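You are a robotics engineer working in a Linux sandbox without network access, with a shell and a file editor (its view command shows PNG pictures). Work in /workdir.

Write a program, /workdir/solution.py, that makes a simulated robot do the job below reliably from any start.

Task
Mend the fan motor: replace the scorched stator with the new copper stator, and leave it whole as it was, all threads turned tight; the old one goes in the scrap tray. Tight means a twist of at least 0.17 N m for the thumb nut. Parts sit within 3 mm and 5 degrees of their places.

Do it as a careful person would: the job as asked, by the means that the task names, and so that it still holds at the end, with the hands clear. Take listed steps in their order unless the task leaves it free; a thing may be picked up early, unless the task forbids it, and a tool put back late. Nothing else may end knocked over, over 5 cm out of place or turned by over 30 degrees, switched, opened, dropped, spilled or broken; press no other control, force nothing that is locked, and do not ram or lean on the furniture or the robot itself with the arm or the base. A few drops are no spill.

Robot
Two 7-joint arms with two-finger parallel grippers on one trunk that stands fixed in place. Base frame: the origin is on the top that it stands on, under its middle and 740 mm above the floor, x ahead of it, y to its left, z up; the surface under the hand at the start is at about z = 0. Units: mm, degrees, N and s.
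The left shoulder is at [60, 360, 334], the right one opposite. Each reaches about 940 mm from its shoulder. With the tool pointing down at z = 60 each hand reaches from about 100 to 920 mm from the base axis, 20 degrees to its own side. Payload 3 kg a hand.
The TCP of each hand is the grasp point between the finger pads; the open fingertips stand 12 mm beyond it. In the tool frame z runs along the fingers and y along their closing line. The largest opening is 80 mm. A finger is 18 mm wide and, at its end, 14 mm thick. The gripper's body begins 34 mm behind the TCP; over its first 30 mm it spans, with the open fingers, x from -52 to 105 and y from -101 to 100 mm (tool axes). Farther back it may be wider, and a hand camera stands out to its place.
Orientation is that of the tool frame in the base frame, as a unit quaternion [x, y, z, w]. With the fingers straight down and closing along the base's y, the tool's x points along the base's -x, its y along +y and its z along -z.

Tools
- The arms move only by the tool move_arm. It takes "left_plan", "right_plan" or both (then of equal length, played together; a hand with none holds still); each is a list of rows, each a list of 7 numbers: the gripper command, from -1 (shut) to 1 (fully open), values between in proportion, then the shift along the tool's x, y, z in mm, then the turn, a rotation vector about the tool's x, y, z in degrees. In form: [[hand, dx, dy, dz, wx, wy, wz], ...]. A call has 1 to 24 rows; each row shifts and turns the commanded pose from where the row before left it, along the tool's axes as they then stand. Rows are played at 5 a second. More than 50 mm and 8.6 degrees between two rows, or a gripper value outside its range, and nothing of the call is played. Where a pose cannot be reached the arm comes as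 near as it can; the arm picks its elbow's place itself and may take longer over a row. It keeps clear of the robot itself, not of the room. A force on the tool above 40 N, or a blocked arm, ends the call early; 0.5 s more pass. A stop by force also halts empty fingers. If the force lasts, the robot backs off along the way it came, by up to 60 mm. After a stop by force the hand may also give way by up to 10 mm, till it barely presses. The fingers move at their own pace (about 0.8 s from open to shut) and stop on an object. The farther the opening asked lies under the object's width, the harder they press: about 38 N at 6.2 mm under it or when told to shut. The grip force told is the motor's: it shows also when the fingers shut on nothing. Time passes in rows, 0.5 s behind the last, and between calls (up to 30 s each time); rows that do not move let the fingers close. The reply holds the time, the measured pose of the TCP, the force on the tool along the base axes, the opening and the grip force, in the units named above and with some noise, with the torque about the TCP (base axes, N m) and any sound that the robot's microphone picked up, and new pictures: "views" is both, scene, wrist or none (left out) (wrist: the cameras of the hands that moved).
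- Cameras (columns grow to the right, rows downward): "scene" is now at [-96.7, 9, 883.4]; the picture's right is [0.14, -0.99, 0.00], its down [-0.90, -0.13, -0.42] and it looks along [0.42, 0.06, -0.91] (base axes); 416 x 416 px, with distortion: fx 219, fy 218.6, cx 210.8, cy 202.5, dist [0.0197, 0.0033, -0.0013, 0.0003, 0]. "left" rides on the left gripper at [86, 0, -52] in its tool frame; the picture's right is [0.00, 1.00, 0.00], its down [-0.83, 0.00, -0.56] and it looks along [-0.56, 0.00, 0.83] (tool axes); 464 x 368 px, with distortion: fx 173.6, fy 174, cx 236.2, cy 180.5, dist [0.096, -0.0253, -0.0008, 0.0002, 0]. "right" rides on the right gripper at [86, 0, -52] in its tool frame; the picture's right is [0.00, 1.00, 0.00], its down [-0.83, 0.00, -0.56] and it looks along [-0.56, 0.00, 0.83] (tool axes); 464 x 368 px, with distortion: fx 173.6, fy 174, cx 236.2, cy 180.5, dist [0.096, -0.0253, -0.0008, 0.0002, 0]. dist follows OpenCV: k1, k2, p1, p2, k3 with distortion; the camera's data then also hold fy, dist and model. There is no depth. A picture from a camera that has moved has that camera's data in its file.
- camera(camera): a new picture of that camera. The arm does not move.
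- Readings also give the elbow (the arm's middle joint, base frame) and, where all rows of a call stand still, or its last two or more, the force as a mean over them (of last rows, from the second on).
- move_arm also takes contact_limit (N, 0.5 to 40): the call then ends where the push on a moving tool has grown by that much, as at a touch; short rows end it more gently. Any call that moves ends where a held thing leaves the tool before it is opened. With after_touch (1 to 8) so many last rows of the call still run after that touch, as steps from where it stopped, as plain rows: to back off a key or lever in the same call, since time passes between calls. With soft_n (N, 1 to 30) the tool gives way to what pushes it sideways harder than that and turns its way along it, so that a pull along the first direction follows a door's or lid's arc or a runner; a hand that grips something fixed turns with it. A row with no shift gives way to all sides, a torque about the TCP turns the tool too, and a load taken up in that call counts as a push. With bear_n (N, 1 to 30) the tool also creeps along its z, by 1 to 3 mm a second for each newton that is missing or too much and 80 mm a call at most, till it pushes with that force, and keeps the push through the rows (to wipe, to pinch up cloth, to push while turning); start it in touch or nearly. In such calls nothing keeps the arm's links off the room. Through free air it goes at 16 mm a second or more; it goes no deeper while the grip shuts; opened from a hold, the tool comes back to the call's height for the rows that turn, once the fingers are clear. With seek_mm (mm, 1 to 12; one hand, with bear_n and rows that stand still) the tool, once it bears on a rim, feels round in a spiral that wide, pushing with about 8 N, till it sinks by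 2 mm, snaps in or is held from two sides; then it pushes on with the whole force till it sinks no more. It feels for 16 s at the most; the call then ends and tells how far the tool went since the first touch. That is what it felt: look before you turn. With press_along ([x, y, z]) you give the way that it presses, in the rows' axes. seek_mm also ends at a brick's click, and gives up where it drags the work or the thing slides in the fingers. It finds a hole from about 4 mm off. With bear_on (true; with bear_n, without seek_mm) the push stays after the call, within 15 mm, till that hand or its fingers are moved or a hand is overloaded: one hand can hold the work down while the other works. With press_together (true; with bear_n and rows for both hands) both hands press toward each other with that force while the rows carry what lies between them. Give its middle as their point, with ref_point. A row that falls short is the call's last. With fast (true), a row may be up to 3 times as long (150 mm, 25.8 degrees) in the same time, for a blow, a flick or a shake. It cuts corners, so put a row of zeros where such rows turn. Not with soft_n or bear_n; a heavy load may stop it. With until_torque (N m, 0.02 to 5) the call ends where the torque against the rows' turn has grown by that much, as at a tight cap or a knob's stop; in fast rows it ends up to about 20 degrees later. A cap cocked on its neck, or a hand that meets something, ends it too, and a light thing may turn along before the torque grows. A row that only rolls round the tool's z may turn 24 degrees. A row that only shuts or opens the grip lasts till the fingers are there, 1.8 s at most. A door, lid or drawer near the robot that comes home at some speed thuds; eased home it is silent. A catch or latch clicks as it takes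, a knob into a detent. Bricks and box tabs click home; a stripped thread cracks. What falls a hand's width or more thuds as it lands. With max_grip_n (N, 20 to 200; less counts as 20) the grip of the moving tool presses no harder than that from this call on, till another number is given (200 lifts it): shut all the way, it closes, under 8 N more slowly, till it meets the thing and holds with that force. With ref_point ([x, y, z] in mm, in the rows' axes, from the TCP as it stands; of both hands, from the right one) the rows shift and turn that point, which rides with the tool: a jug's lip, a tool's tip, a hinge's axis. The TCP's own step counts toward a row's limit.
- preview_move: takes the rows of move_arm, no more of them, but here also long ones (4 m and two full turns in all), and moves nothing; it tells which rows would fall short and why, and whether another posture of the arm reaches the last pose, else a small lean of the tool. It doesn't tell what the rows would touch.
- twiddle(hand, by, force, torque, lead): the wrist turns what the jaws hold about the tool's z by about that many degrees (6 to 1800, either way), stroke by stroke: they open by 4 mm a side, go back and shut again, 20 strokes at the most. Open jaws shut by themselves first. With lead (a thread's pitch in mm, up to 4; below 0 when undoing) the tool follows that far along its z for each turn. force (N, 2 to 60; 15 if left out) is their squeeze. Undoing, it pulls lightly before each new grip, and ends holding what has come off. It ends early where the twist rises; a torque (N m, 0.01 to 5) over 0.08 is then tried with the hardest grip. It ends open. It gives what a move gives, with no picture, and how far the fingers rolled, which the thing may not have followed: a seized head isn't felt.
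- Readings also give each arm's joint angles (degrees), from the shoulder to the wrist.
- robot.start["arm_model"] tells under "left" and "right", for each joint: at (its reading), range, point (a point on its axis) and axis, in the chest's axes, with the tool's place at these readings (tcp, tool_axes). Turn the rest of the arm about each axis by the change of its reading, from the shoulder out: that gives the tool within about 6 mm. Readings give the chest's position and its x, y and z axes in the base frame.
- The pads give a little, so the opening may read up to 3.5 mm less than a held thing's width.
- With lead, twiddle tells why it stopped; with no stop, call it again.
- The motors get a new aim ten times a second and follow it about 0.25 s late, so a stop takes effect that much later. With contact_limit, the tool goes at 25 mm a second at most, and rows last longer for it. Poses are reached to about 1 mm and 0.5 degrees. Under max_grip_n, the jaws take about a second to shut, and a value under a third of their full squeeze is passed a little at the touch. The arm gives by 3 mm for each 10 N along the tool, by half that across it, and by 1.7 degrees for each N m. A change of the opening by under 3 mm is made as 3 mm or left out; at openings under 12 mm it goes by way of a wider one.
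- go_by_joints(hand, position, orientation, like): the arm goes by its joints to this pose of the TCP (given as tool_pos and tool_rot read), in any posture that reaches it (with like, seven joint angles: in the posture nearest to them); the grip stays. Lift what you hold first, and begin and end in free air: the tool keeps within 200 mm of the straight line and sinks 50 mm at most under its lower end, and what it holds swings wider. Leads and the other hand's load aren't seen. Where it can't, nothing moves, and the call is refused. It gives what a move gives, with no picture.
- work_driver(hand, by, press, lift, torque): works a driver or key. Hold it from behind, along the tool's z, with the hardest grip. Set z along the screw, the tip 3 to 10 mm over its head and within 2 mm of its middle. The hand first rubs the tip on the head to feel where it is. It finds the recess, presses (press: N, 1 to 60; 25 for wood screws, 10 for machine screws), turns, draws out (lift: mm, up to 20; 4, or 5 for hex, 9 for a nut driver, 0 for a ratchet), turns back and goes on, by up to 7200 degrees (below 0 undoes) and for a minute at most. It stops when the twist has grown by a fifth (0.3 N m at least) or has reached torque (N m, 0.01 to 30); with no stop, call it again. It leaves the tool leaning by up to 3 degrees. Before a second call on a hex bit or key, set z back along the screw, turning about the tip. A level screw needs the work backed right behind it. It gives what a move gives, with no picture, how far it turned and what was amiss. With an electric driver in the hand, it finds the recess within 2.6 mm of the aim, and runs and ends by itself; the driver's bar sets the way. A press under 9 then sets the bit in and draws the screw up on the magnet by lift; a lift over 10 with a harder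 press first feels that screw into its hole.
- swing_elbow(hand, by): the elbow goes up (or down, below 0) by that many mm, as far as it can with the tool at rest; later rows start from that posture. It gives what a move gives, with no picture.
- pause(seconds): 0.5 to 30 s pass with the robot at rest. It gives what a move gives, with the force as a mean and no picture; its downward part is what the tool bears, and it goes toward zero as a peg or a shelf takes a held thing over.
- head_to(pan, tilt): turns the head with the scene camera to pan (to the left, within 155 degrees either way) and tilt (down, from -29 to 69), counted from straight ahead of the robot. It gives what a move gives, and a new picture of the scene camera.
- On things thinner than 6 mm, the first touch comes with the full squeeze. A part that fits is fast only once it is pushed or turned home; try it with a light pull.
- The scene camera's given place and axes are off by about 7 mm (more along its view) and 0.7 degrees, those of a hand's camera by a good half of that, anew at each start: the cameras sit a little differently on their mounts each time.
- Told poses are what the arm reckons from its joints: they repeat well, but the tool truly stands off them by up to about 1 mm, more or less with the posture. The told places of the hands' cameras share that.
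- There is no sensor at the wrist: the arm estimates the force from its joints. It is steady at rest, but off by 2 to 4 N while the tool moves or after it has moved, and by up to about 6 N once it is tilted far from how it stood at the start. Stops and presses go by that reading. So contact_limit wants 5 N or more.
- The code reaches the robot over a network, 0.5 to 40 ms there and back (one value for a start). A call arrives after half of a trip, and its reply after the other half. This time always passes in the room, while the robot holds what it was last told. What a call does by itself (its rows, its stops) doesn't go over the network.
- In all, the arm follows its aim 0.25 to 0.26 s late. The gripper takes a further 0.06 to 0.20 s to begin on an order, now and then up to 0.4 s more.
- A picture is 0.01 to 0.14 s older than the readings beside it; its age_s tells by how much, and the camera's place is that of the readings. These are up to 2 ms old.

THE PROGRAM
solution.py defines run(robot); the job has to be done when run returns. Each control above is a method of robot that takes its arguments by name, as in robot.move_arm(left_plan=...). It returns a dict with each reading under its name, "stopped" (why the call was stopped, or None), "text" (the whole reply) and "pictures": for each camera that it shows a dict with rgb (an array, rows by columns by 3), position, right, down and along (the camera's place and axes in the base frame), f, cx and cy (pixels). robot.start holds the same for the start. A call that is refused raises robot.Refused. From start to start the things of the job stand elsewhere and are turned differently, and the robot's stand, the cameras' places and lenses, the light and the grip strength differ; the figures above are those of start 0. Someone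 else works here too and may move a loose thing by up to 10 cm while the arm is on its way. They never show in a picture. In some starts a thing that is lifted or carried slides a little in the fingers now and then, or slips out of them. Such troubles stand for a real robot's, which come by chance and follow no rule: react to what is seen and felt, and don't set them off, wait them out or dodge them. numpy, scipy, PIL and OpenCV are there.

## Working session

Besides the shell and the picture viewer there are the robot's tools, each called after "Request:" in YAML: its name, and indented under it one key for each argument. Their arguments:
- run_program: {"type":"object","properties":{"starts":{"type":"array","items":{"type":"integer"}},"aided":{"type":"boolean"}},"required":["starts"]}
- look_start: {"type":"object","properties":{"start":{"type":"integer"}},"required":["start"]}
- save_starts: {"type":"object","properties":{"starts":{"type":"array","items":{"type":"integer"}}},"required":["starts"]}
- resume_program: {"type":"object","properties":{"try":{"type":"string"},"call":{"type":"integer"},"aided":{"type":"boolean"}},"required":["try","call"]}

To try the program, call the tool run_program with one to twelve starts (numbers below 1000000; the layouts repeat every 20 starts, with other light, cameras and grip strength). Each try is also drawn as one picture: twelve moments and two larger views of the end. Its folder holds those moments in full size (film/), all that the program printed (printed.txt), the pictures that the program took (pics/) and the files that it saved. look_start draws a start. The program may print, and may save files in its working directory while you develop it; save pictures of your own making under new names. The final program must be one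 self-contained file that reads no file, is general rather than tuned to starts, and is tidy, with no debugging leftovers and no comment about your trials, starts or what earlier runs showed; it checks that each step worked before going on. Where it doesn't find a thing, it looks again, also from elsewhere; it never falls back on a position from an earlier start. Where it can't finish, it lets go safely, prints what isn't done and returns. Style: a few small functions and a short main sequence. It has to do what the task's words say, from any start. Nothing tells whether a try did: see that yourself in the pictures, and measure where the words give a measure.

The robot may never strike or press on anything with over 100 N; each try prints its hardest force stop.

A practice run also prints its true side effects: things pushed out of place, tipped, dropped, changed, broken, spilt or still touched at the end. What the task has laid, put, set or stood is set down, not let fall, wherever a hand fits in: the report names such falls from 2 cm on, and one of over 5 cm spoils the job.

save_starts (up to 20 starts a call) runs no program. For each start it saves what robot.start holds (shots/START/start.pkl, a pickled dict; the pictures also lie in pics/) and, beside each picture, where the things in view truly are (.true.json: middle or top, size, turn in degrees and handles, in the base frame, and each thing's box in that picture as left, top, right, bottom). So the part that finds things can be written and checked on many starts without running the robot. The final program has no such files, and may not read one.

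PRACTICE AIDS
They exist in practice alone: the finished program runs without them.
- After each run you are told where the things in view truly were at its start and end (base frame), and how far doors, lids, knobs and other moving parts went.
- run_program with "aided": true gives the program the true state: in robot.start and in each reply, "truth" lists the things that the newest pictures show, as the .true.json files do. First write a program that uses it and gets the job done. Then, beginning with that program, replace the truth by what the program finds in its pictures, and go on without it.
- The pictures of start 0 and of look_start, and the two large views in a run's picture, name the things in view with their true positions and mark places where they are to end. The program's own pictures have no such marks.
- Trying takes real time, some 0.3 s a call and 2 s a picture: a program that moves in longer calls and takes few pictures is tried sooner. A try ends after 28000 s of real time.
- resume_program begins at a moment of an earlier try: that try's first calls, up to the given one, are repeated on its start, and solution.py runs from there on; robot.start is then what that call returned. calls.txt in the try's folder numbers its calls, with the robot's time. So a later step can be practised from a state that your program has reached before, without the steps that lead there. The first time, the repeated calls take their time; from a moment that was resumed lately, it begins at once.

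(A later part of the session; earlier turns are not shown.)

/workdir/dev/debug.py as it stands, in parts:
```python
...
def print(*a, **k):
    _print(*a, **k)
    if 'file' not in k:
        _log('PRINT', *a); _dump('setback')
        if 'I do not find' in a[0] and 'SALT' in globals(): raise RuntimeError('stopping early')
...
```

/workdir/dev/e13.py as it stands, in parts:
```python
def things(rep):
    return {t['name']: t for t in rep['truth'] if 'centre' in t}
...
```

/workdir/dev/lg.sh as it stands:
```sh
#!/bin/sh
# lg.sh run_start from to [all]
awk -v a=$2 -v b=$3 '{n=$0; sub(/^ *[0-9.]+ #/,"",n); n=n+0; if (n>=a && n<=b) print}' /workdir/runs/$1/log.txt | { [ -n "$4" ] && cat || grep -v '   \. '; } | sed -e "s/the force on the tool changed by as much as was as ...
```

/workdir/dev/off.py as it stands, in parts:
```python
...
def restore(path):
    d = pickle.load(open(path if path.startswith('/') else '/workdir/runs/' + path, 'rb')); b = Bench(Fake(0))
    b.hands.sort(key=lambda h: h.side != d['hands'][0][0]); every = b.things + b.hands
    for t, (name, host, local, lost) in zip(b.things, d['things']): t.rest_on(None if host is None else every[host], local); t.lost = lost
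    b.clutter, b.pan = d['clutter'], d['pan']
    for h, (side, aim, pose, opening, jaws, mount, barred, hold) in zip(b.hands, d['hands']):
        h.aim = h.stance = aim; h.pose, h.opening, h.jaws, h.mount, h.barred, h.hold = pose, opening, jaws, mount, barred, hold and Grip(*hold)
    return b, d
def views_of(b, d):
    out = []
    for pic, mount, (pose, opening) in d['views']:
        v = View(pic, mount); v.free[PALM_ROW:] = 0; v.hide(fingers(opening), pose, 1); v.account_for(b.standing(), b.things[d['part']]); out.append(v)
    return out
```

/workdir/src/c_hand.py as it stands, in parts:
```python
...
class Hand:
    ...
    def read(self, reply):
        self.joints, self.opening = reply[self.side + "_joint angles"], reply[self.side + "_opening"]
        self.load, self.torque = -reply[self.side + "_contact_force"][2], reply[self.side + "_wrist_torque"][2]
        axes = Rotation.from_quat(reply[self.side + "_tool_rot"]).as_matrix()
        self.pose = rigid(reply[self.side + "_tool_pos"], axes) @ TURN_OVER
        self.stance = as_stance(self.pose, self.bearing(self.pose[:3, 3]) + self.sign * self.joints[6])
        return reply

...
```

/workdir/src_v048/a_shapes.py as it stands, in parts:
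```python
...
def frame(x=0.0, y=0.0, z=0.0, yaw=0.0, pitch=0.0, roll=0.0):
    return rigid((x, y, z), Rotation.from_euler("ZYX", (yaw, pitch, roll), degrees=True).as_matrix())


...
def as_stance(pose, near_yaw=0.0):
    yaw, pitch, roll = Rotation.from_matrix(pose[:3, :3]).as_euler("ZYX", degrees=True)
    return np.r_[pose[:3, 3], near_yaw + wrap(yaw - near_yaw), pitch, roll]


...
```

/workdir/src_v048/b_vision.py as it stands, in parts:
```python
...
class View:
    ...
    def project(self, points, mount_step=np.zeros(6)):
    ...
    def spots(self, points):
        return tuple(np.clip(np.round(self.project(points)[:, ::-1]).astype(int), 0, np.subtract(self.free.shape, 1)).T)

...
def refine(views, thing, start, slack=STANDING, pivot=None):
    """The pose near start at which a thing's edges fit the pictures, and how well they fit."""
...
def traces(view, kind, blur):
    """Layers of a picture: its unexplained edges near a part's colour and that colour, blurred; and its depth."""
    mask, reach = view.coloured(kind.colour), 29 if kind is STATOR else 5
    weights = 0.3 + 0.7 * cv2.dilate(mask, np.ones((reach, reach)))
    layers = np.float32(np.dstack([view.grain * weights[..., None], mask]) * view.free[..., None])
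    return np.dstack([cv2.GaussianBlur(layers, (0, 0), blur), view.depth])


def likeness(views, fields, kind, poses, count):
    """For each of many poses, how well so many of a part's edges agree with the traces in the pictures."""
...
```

```bash
cd /workdir && W=150 dev/lg.sh 051_start233 451 532 all | grep -v "pic \|preview" | sed -e 's/ F \[[^]]*\] Tz [^ ]*//' -e 's/right hand out of reach approached as far as the arm can/OOR/' | cut -c1-135 | head -70; python3 - <<'EOF'
exec(open('/workdir/dev/off.py').read())
for path in ('051_start233/setback_0461.pkl','051_start237/nogrip_0454.pkl'):
    b,d=restore(path)
    print([(t.name,as_stance(t.pose).round().tolist()) for t in b.things if not t.host], b.pan)
EOF
```

```text
 903.6 #451 inhand new stator fit 0.32 seen [ -4.7 0.2 -31.5 0. 0.7 -0. ] kept [ -4.5 0. -32.1 0. 0. 0. ] err [ 0.1 0.1 -0.6] yaw -0.0 
 904.6 #452 r move 2 [329.5 -11.4 41.4 104.0 -0.1 0.2] o 55.9 q [54 19 -1 146 3 13 -54] 
 905.8 #453 r move 3 [329.5 -11.5 64.9 104.0 -0.1 0.2] o 55.9 q [54 15 -2 147 2 16 -53] 
 911.3 #455 r move 24 [462.3 -285.7 66.8 104.8 0.0 0.0] o 55.9 q [25 12 -12 153 10 14 -102] 
 913.0 #456 r move 6 [486.6 -343.6 47.4 104.8 0.0 0.0] o 55.9 q [15 17 -10 149 13 13 -112] 
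 914.0 #457 r move 2 [486.6 -343.6 47.5 104.8 0.0 0.0] o 55.9 q [15 17 -10 149 13 13 -112] 
 916.7 #458 r move 11 cl [487.1 -343.7 31.8 104.8 0.0 0.0] o 55.9 q [13 20 -8 148 15 11 -113] ["stopped in row 11: TOUCH
 918.0 #459 r move 5 cl [487.1 -343.5 31.8 105.3 -0.1 0.1] o 55.9 q [13 20 -7 148 14 11 -114] ["stopped in row 4: TOUCH
 918.0 #459 lower True [ 0.3 0.2 -0.3 0.3 -0.1 0.1]
 919.1 #460 r move 1 [487.2 -343.4 31.8 105.3 -0.1 0.1] o 67.6 q [13 20 -7 148 14 11 -114] 
 920.5 #461 r move 4 [486.7 -343.5 76.7 105.4 0.0 0.0] o 67.6 q [16 12 -12 150 9 17 -109] 
 920.5 #461 PRINT Trying again: the right hand has no room at [341. -12.].
 921.9 #462 r move 4 [486.7 -343.7 149.2 105.3 0.0 0.0] o 67.6 q [17 0 -15 151 0 29 -102] 
 927.2 #463 r move 24 [314.0 -68.7 150.2 104.7 0.2 0.0] o 67.6 q [38 -6 11 158 2 28 -57] 
 931.1 #464 r move 17 [270.8 0.0 400.3 104.7 0.1 -0.1] o 67.6 q [45 -26 12 134 5 71 -50] 
 934.2 #465 r go_b 0 {'hand': 'right'} [467.9 -469.5 743.9 29.9 -0.0 0.1] o 67.6 q [50 0 -65 52 0 128 -44] 
 934.2 #465 LOST new stator at [42.0 520.0 -1.0]
 937.2 #466 r go_b 0 {'hand': 'right'} [270.0 -0.3 399.4 104.5 0.1 0.1] o 67.6 q [58 -25 1 134 0 71 -45] 
 938.2 #467 r move 1 [270.0 -0.3 399.4 104.5 0.1 0.1] o 79.8 q [58 -25 1 134 0 71 -45] 
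 943.8 #468 r move 24 [395.6 -167.5 150.9 49.3 -0.4 0.1] o 79.8 q [37 -6 -8 158 -1 27 -18] 
 948.0 #469 r move 18 [537.3 -359.0 150.0 -13.1 0.0 0.3] o 79.8 q [21 6 -20 141 5 32 9] 
 953.3 #471 r move 19 [436.4 -383.3 150.0 106.6 0.0 -0.3] o 79.8 q [22 -9 -28 160 -9 27 -103] 
 954.8 #472 r move 5 [436.2 -383.4 220.2 106.5 0.2 -0.1] o 79.8 q [19 -21 -25 157 -13 42 -100] 
 956.2 #473 r go_b 0 {'hand': 'right'} [436.3 -384.6 220.2 106.5 0.1 -0.2] o 79.8 q [-2 -19 -1 158 0 41 -109] 
 957.8 #474 r move 5 [435.6 -384.0 149.8 106.6 0.0 0.0] o 79.8 q [-1 -8 -2 160 0 27 -109] 
 961.5 #476 r move 11 [543.5 -317.5 149.0 136.7 -0.4 0.3] o 79.8 q [3 7 2 140 0 33 -131] 
 964.7 #478 r move 9 [439.0 -336.1 149.9 166.6 0.2 -0.1] o 79.8 q [2 -7 1 160 0 27 -163] 
 965.5 #479 locate new stator 4 70 None [349.4 -496.4 -1.4 -180.0 0.0 0.0] fit 0.57 -
 985.1 #480 r move 24 [398.7 -490.2 150.0 1.3 0.5 0.0] o 79.8 q [-26 -10 6 162 1 28 -23] 
 987.0 #481 r move 7 [388.6 -528.6 149.9 -39.9 0.3 0.1] o 79.8 q [-33 -9 6 161 2 28 10] 
 993.2 #483 r move 23 [348.3 -454.6 150.4 109.8 0.1 0.3] o 79.8 q [-9 -21 -11 173 -9 28 -121] 
 996.0 #485 r move 7 [412.6 -494.7 149.8 109.8 -0.3 0.0] o 79.8 q [-6 -8 -15 160 -4 28 -127] 
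 999.2 #487 r move 9 [357.6 -419.8 150.1 139.9 -0.1 0.0] o 79.8 q [0 -21 -13 173 -10 28 -144] 
1000.0 #488 locate new stator 8 25 None [344.5 -496.4 -1.1 89.7 0.0 0.0] fit 0.52 -
1000.0 #488 FOUND new stator None [243.0 569.0 18.0] tilt 0 fit 0.52 -
1000.0 #488 NOGRIP new stator
1000.0 #488 PRINT Trying again: I cannot get at the new stator.
1031.7 #489 r move 24 [303.7 -106.3 149.3 110.5 0.1 0.1] o 79.8 q [23 -13 25 164 12 27 -72] 
1035.8 #490 r move 18 [269.5 0.1 399.4 104.8 -0.1 -0.1] o 79.8 q [28 -28 26 134 13 72 -56] 
1037.0 #491 r move 3 [268.8 0.2 400.0 104.8 0.0 -0.2] o 79.8 q [28 -29 26 134 13 72 -56] 
1038.5 #492 r go_b 0 {'hand': 'right'} [269.8 -0.3 399.8 104.8 0.0 -0.2] o 79.8 q [58 -25 1 134 0 70 -45] 
1039.7 #493 r move 3 [269.7 -0.3 399.9 104.8 -0.1 -0.1] o 79.8 q [58 -25 1 134 0 70 -45] 
1042.7 #494 r go_b 0 {'hand': 'right'} [467.6 -468.9 744.2 30.1 0.1 -0.2] o 79.8 q [48 0 -62 52 -1 127 -44] 
1042.7 #494 LOST new stator at [243.0 569.0 -2.0]
1045.8 #495 r go_b 0 {'hand': 'right'} [269.4 -0.2 399.9 104.5 0.2 -0.1] o 79.8 q [58 -25 0 134 0 71 -45] 
1051.4 #496 r move 24 [338.7 -180.8 150.2 36.5 0.1 0.3] o 79.8 q [35 -15 -3 168 -1 27 -3] 
1056.8 #497 r move 24 [343.2 -503.8 149.3 -84.9 0.4 -0.1] o 79.8 q [-17 -18 -12 170 -7 27 62] 
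1058.1 #498 r move 4 [337.8 -544.9 149.8 -100.1 0.0 -0.4] o 79.8 q [-22 -15 -12 167 -7 28 71] 
1064.1 #500 r move 23 [378.8 -550.2 149.3 49.3 0.1 0.2] o 79.8 q [5 -11 -39 160 -14 28 -69] 
1065.6 #501 r move 5 [378.2 -550.2 219.6 49.7 0.0 0.0] o 79.8 q [1 -24 -34 158 -19 43 -66] 
1067.3 #502 r go_b 0 {'hand': 'right'} [377.4 -550.8 219.8 49.3 0.0 0.3] o 79.8 q [-30 -20 0 158 0 41 -80] 
1068.8 #503 r move 5 [377.3 -550.7 149.6 49.3 -0.0 -0.3] o 79.8 q [-29 -9 -1 161 0 27 -79] 
1072.1 #505 r move 9 [354.0 -447.3 149.9 79.4 0.3 -0.0] o 79.8 q [-17 -20 0 172 0 27 -95] 
1075.7 #507 r move 11 [398.6 -463.6 149.6 139.6 0.2 -0.1] o 79.8 q [-6 -12 -12 164 -5 27 -152] 
1076.4 #508 locate new stator 4 70 None [262.5 -586.8 -7.2 90.9 3.0 -5.9] fit 0.48 -
1095.5 #509 r move 24 [305.5 -597.3 149.7 -22.7 -0.2 0.0] o 79.8 q [-44 -13 0 166 0 26 -21] 
1097.4 #510 r move 7 [282.5 -630.8 149.7 -63.3 0.1 0.4] o 79.8 q [-52 -12 2 165 1 27 11] 
1101.0 #512 r move 11 [306.9 -648.4 149.6 -3.4 0.5 -0.0] o 79.8 q [-44 -7 -5 159 -2 28 -44] 
1105.4 #514 r move 15 [319.4 -609.5 150.1 86.7 0.2 -0.0] o 79.8 q [-34 -11 -10 163 -4 27 -127] 
1108.6 #516 r move 9 [312.2 -528.5 149.9 116.7 0.2 0.0] o 79.8 q [-26 -21 -10 173 -8 27 -145] 
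1109.3 #517 locate new stator 8 25 None [256.0 -582.6 -10.7 89.8 -3.6 -2.5] fit 0.62 -
1109.3 #517 FOUND new stator None [365.0 595.0 8.0] tilt 4 fit 0.62 -
1135.8 #519 r move 1 [312.6 -528.1 149.8 116.7 0.2 0.0] o 69.9 q [-25 -21 -10 173 -8 27 -144] 
1139.0 #520 r move 12 [254.6 -604.3 74.6 90.9 -23.4 -2.8] o 69.9 q [-28 5 -26 158 28 39 -171] ['stopped in row 12: the force o
1141.6 #521 r move 2 {'contact_limit': 30} [252.7 -604.1 125.8 90.8 -23.5 -2.6] o 69.9 q [-29 -6 -28 159 15 46 -160] 
1141.6 #521 PRINT Trying again: the right hand was stopped: stopped in row 12: the force on the tool passed its limit at 40 N (the read
1143.1 #522 r move 2 [252.6 -604.2 150.5 90.7 -23.4 -2.7] o 69.9 q [-30 -11 -28 159 11 50 -157] 
1146.9 #523 r move 24 [278.8 -420.5 151.9 93.3 -20.2 -1.8] o 69.9 q [-89 -98 80 173 84 119 -175] ['right hand out of reach ap
1146.9 #523 PRINT Trying again: the right hand fell short of [270. 0. 400. 105. 0. 0.].
1150.1 #525 r go_b 0 {'hand': 'right'} [334.1 -436.1 219.6 93.2 -0.0 0.2] o 69.9 q [-15 -40 0 173 0 46 -108] 
[('leaflet', [544.0, 88.0, 132.0, -80.0, 0.0, 61.0]), ('scrap tray', [296.0, -106.0, -0.0, -96.0, 0.0, -0.0]), ('motor', [246.0, 114.0, 1.0, -148.0, 0.0, -0.0]), ('rotor block', [359.0, 270.0, 0.0, -90.0, 0.0, -0.0]), ('new stator', [488.0, -348.0, 0.0, 105.0, 0.0, 0.0]), ('bracket', [444.0, -211.0, 1.0, 30.0, -0.0, 0.0]), ('thumb nut', [282.0, 382.0, -1.0, -11.0, 0.0, -0.0]), ('thumb nut', [386.0, 52.0, 0.0, 15.0, -0.0, 0.0])] -45
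[('leaflet', [553.0, 161.0, 132.0, -97.0, -0.0, 61.0]), ('scrap tray', [290.0, -171.0, -1.0, -90.0, -0.0, 0.0]), ('motor', [317.0, 25.0, 0.0, -149.0, -0.0, -0.0]), ('rotor block', [359.0, 270.0, 0.0, -90.0, 0.0, 0.0]), ('new stator', [442.0, -57.0, 27.0, 64.0, -0.0, 90.0]), ('bracket', [199.0, 128.0, 0.0, 45.0, 0.0, -0.0]), ('thumb nut', [303.0, 180.0, -0.0, -135.0, 0.0, -0.0]), ('thumb nut', [389.0, -125.0, 0.0, 165.0, -0.0, -0.0])] -45
```

```bash
cd /workdir && ls runs/051_start233/*.pkl | xargs -n1 basename | grep loc | tr '\n' ' '; cat > dev/t78.py <<'EOF'
exec(open('/workdir/dev/off.py').read())
from PIL import Image
b,d=restore('051_start233/loc70_0479.pkl'); V=views_of(b,d); part=b.things[d['part']]
print(d['near'],[ (t['name'],t.get('centre')) for t in d['truth']])
o=Image.new('RGB',(928,736))
for i,v in enumerate(V[:4]):
    im=(v.rgb*(0.45+0.55*v.free[...,None])*1.4).clip(0,255).astype(np.uint8)
    for p in v.project(b.clutter[b.clutter[:,2]==10]): cv2.circle(im,tuple(int(x) for x in np.clip(p,-9,999)),0,(0,255,0))
    o.paste(Image.fromarray(im),(464*(i%2),368*(i//2)))
o.save('/workdir/dev/o.png')
for pose in (frame(488,-348,0,105),frame(349.4,-496.4,-1.4,-180)):
    p,f=refine(V,part,pose); print(as_stance(p),f,likeness(V,[traces(v,part.kind,0.6) for v in V],part.kind,np.array([p]),64))
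EOF
python3 dev/t78.py
```

```text
loc25_0288.pkl loc25_0322.pkl loc25_0443.pkl loc25_0488.pkl loc25_0517.pkl loc70_0279.pkl loc70_0322.pkl loc70_0434.pkl loc70_0479.pkl loc70_0508.pkl [ 488. -348.] []
[ 487.7 -347.5   -1.   105.8   -0.     0. ] 0.5889838078883157 [0.5]
[ 349.3 -496.5   -1.7 -179.9    0.     0. ] 0.4698004356716019 [0.6]
```

View /workdir/dev/o.png

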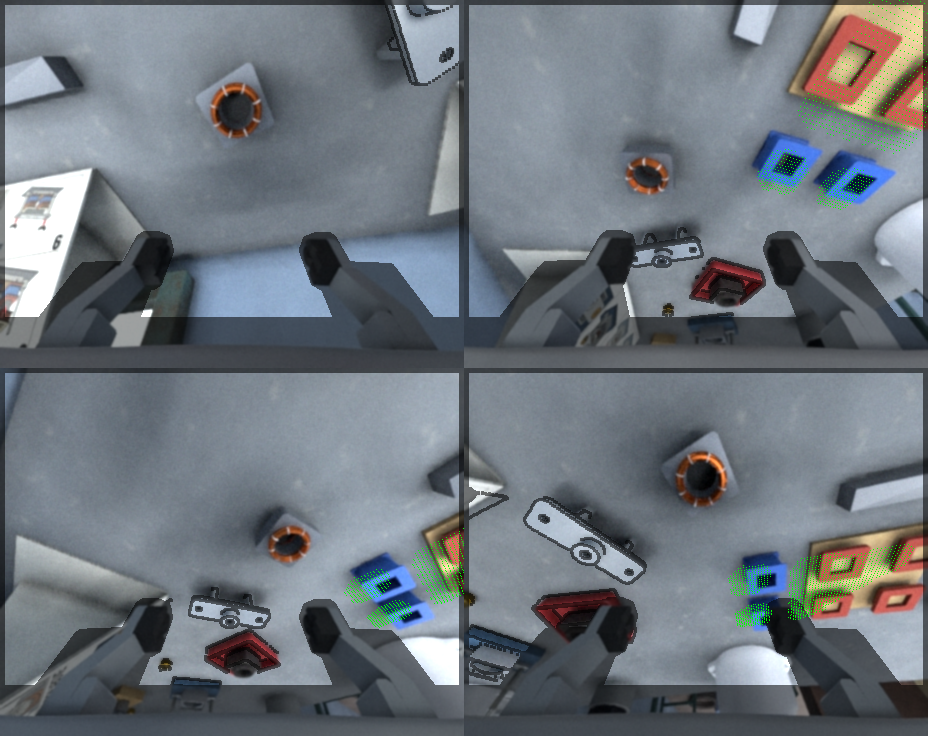

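```bash
cd /workdir && sed -n '/    def spots/,/    def in_sight/p' src/b_vision.py && cat > dev/t79.py <<'EOF'
exec(open('/workdir/dev/off.py').read())
import glob
for f in ('051_start233/loc70_0479.pkl','051_start233/loc25_0488.pkl','051_start233/loc70_0508.pkl'):
  for grow in (0,9,15,25):
    b,d=restore(f); V=views_of(b,d); part=b.things[d['part']]
    for v in V*bool(grow):
        c=np.zeros_like(v.free); c[v.spots(b.clutter)]=1; v.free[cv2.dilate(c,np.ones((grow,grow)))>0]=0
    P=[refine(V,part,p)[0] for p in (frame(488,-348,0,105),frame(349.4,-496.4,-1.4,-180),frame(256,-582.6,-10,89.8),frame(256,-496,-1,90),frame(349,-582,-1,90))]
    print(f,grow,likeness(V,[traces(v,part.kind,0.6) for v in V],part.kind,np.array(P),64).round(2).tolist())
print(b.clutter.min(0),b.clutter.max(0))
EOF
python3 dev/t79.py
```

```text
    def spots(self, points):
        return tuple(np.clip(np.round(self.project(points)[:, ::-1]).astype(int), 0, np.subtract(self.free.shape, 1)).T)

    def in_sight(self, points):
051_start233/loc70_0479.pkl 0 [0.51, 0.56, 0.17, 0.3, 0.1]
051_start233/loc70_0479.pkl 9 [0.51, 0.24, 0.01, 0.0, 0.05]
051_start233/loc70_0479.pkl 15 [0.51, 0.2, 0.01, 0.0, 0.04]
051_start233/loc70_0479.pkl 25 [0.51, 0.12, 0.01, 0.0, 0.03]
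051_start233/loc25_0488.pkl 0 [0.49, 0.46, 0.34, 0.37, 0.25]
051_start233/loc25_0488.pkl 9 [0.49, 0.2, 0.22, 0.01, 0.11]
051_start233/loc25_0488.pkl 15 [0.49, 0.16, 0.18, 0.01, 0.09]
051_start233/loc25_0488.pkl 25 [0.49, 0.12, 0.16, -0.0, 0.08]
051_start233/loc70_0508.pkl 0 [0.47, 0.26, 0.54, 0.39, 0.33]
051_start233/loc70_0508.pkl 9 [0.47, 0.1, 0.36, 0.03, 0.15]
051_start233/loc70_0508.pkl 15 [0.47, 0.07, 0.32, 0.02, 0.12]
051_start233/loc70_0508.pkl 25 [0.47, 0.04, 0.27, 0.01, 0.11]
[ 212. -584.   10.] [ 356. -356.   40.]
```

```bash
cd /workdir && ls && wc -l src/*.py && cat src/c_hand.py
```

```text
__pycache__
build.sh
dev
good_044.py
pics
runs
shots
solution.py
src
src_v023
src_v028
src_v030
src_v032
src_v034
src_v037
src_v041
src_v042
src_v043
src_v048
start0
truth.txt
  248 src/a_shapes.py
  337 src/b_vision.py
  206 src/c_hand.py
  385 src/d_bench.py
  576 src/e_job.py
 1752 total


# ------------------------------------------------------------------ the hands

TURN_OVER = np.diag([-1.0, 1.0, -1.0, 1.0])  # from a hand's frame to the robot's tool frame, and back
PALM = (Prism(62, 202, 15, 34, 110), Prism(24, 70, 2, 44, 110, 40), Prism(76, 50, 3, 34, 80, -67))
WRIST = (disc(100, 110, 165), disc(240, 165, 260))
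PALM_ROW = 318  # from this row on, a hand's picture shows its own body
NEAREST, FARTHEST = 295.0, 810.0  # where an upright hand works well, counted from its shoulder
ACROSS = 200.0  # how near it may come to the other shoulder
PAST = 95.0  # and how near its arm may pass the middle of the mast
SPANS = np.array([217.0, 712.0])  # from the shoulder to the wrist, with the elbow folded and stretched
SHOULDER_HEIGHT = 334.0
TO_WRIST = np.array([-88.0, 0.0, 207.0])  # from an upright hand to its wrist: outwards, sideways and upwards
ROLL = 145.0  # how far a wrist may roll to either side
LEAN = 62.0  # and how far a hand may lean
TOUCH = 7.0


def fingers(opening):
    half = round(opening / 2)
    return tuple(prism for side in (-1, 1) for prism in (Prism(18, 15, 1, -12, 6, 0, side * (half + 7.5)),
                                                         Prism(22, 28, 1, 6, 34, 0, side * (half + 19))))


def leans(stances):
    return np.abs(np.array(stances)[..., 4:]).max() > 12


def kinship(stances, other):
    return np.exp(-norm((stances - other) / (60, 60, 300, 30, 15, 15), axis=-1) ** 2)


def body(stances):
    """The hand behind its fingers; with the wrist, if it leans in any of the stances."""
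    return PALM + WRIST if leans(stances) else PALM


def ground_gap(pose, opening):
    """How far a hand can sink till its fingers touch the table or its body comes close to it."""
    return min(skin(shape, 9.0).dot(pose[2, :3]).min() + pose[2, 3] - margin
               for shape, margin in ((fingers(opening), 0), (PALM + WRIST, 5)))


class Hand:
    """One arm: where it is, what it holds, and its plain moves."""

    def __init__(self, robot, side):
        self.robot, self.side, self.sign = robot, side, 1 if side == "left" else -1
        self.shoulder = np.array([60.0, 360.0 * self.sign])
        self.mount, self.calibrated, self.barred = np.eye(4), False, []
        self.riders, self.hold, self.seen = [], None, None
        self.read(robot.start)
        self.aim, self.jaws = self.stance, 80.0

    def read(self, reply):
        self.joints, self.opening = reply[self.side + "_joint angles"], reply[self.side + "_opening"]
        self.load, self.torque = -reply[self.side + "_contact_force"][2], reply[self.side + "_wrist_torque"][2]
        axes = Rotation.from_quat(reply[self.side + "_tool_rot"]).as_matrix()
        self.pose = rigid(reply[self.side + "_tool_pos"], axes) @ TURN_OVER
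        self.stance = as_stance(self.pose, self.bearing(self.pose[:3, 3]) + self.sign * self.joints[6])
        return reply

    @property
    def twist(self):
        """How far the arm is from its plain posture, in which it moves and feels best."""
        return max(abs(self.joints[2]), abs(self.joints[4]))

    def bearing(self, place):
        return np.degrees(np.arctan2(place[1] - self.shoulder[1], place[0] - self.shoulder[0]))

    def easy_yaw(self, place):
        """The yaw at which the wrist is in the middle of its range."""
        return self.bearing(place) - 45 * self.sign

    def elbow_room(self, places):
        """How much room the arm has to spare at places, beside the other arm and the mast."""
        out = places[..., :2] - self.shoulder
        share = np.clip(-(out @ self.shoulder) / (1 + norm(out, axis=-1) ** 2), 0, 1)
        return np.minimum(norm(places[..., :2] - self.shoulder * (1, -1), axis=-1) - ACROSS,
                          norm(self.shoulder + share[..., None] * out, axis=-1) - PAST)

    def ease(self, places):
        """How far places lie inside the hand's working range (below 0: outside)."""
        distance = norm(places[..., :2] - self.shoulder, axis=-1)
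        return np.min([distance - NEAREST, FARTHEST - distance, self.elbow_room(places)], axis=0)

    def within_reach(self, stance):
        """An upright stance is shifted to or from the shoulder if the elbow cannot fold or stretch enough for it."""
        out, up = stance[:2] - self.shoulder, stance[2] + TO_WRIST[2] - SHOULDER_HEIGHT
        distance = np.clip(norm(out), *np.sqrt(np.maximum(SPANS ** 2 - up ** 2, 0)) - TO_WRIST[0])
        return stance if leans(stance) else np.r_[self.shoulder + out * distance / norm(out), stance[2:]]

    def doubt(self, stances):
        """How much stances are like those that have not worked."""
        return sum(kinship(stances, other) for other in self.barred)

    def reaches(self, stance):
        """Whether the arm, once above a stance and turned to its yaw, can get down into it."""
        if norm(self.within_reach(stance) - stance) > 0.5:
            return False
        above = np.r_[stance[:2], max(self.aim[2], 150.0), stance[3], 0, 0]
        poses = [frame(*s) @ TURN_OVER for s in (self.aim, (self.aim + above) / 2, above, raised(stance, 50), stance)]
        plan = [[self.jaws / 40 - 1, *as_step(inv(before) @ after).tolist()] for before, after in zip(poses, poses[1:])]
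        text = self.robot.preview_move(**{self.side + "_plan": plan})["text"]
        any_posture = "(row 1" in text or "(row 2" in text or not leans(stance)
        return "4 (row" not in text or (any_posture and "another posture" in text)

    def skin(self, opening, stances):
        """Points all over the hand and its load."""
        held = [apply(part.local, skin(part.kind.shape)) for part in self.riders]
        return np.vstack([skin(body(stances), 9.0), skin(fingers(opening), 5.0), *held])

    def misses(self, aim):
        """Whether the hand is not at an aim. While it grips something heavy or fixed, it may lag behind more."""
        return np.abs(self.stance - aim).max() > (5 if self.jaws or self.riders else 15)

    def play(self, rows, aim, **options):
        """Plays rows that end at aim, and makes sure that what was held is still there."""
        plan = [[self.jaws / 40 - 1, *map(float, row)] for row in rows]
        try:
            reply = self.read(self.robot.move_arm(**{self.side + "_plan": plan}, **options))
        except self.robot.Refused as refusal:
            raise OutOfReach(f"a move of the {self.side} hand was refused: {refusal}") from refusal
        if reply["stopped"] or "bear_n" in options or (np.any(rows) and self.misses(aim)):
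            self.aim = self.stance
        else:  # the arm sticks a little about its aim, so a reading in free air counts only in part
            self.aim = aim + 0.25 * (self.stance - aim) * bool(self.jaws or self.riders)
        if self.riders and self.jaws == 0 and self.opening < self.hold.width - 4.5:
            self.abandon("slipped out of the fingers")
        return reply

    def abandon(self, why):
        """Opens the fingers and rises from the part that they held, which has to be looked for anew."""
        part = self.riders[0]
        part.lose()
        self.grip(min(self.hold.width + 16.0, 80.0))
        self.go(raised(self.aim, 35), step=12.0)
        raise Setback(f"the {part.name} {why}")

    def go(self, *stances, step=45.0, **options):
        """Goes straight from stance to stance; tells whether a touch or twist that was asked for ended it."""
        path = [self.aim]
        for stance in stances:
            change = stance - path[-1]
            only_rolls = norm(change[:3]) < 3 and np.abs(change[4:]).max() < 1
            count = int(max(norm(change[:3]) / step, norm(change[3:]) / (24 if only_rolls else 8))) + 1
            path += list(np.linspace(path[-1], stance, count + 1)[1:])
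        path[1:] = map(self.within_reach, path[1:])
        poses = [frame(*stance) @ TURN_OVER for stance in path]
        rows = [as_step(inv(before) @ after) for before, after in zip(poses, poses[1:])]
        for first in range(0, len(rows), 24):
            aim = path[min(first + 24, len(rows))]
            stopped = self.play(rows[first:first + 24], aim, **options)["stopped"]
            if stopped and ("contact_limit" in options or "until_torque" in options):
                return True
            if stopped:
                self.barred.append(path[-1])
                self.go(path[max(np.argmin(norm(path - self.aim, axis=1)) - 2, 0)], contact_limit=30)
                raise Setback(f"the {self.side} hand was stopped: {stopped}")
            if self.misses(aim) and "bear_n" not in options:
                self.barred.append(path[-1])
                raise OutOfReach(f"the {self.side} hand fell short of {path[-1].round()}")
        return False

    def feel(self, stance, step=2.0):
        """Goes gently towards a stance; tells whether something is in the way, felt twice over."""
        return all(self.go(stance, step=pace, contact_limit=TOUCH) for pace in (step, step / 2))

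    def grip(self, opening, **options):
        if opening != self.jaws:
            self.jaws = opening
            self.play([np.zeros(6)], self.aim, **options)

    def view(self):
        """A new picture of the hand's camera, with the hand's own parts masked."""
        view = View(self.play([np.zeros(6)], self.aim, views="wrist")["pictures"][self.side], self.mount)
        view.free[PALM_ROW:] = 0
        view.hide(fingers(self.opening), self.pose, 1)
        return view

    def plain_posture(self, stance):
        """The joint angles for a stance, with the elbow straight above the forearm and any sideways lean left out."""
        bearing, distance = self.bearing(stance), norm(stance[:2] - self.shoulder)
        slant = np.degrees(np.arctan2(*frame(0, 0, 0, stance[3] - bearing, *stance[4:])[:3:2, 2]))
        out, _, up = apply(frame(distance, 0, stance[2] - SHOULDER_HEIGHT, pitch=slant), TO_WRIST)
        upper, fore, span = 326.6, 392.8, np.clip(np.hypot(out, up), *SPANS)
        lean = np.degrees(np.arctan2(out, up) - np.arccos((upper ** 2 + span ** 2 - fore ** 2) / (2 * upper * span)))
        bend = np.degrees(np.arccos((span ** 2 - upper ** 2 - fore ** 2) / (2 * upper * fore)))
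        return np.array([-self.sign * bearing, lean - 14.6, 0, bend + 26.7, 0, 167.9 - lean - bend + slant,
                         self.sign * (stance[3] - bearing)])

    def strain(self, stances):
        """By how many degrees each of the stances bends the wrist back farther than is good for it."""
        return np.array([leans(stance) and max(-20 - self.plain_posture(stance)[5], 0) for stance in stances], float)

    def swing(self, stance, shoulder=0.0):
        """Goes to a stance high in free air: by the joints into the plain posture, or with the shoulder turned."""
        orientation = Rotation.from_matrix((frame(*stance) @ TURN_OVER)[:3, :3]).as_quat().tolist()
        like = self.plain_posture(stance) + (shoulder, 0, -shoulder, 0, 0, 0, 0)
        try:
            self.read(self.robot.go_by_joints(hand=self.side, position=stance[:3].tolist(), orientation=orientation,
                                              like=like.tolist()))
            self.aim = self.stance
        except self.robot.Refused:
            self.go(stance)
```

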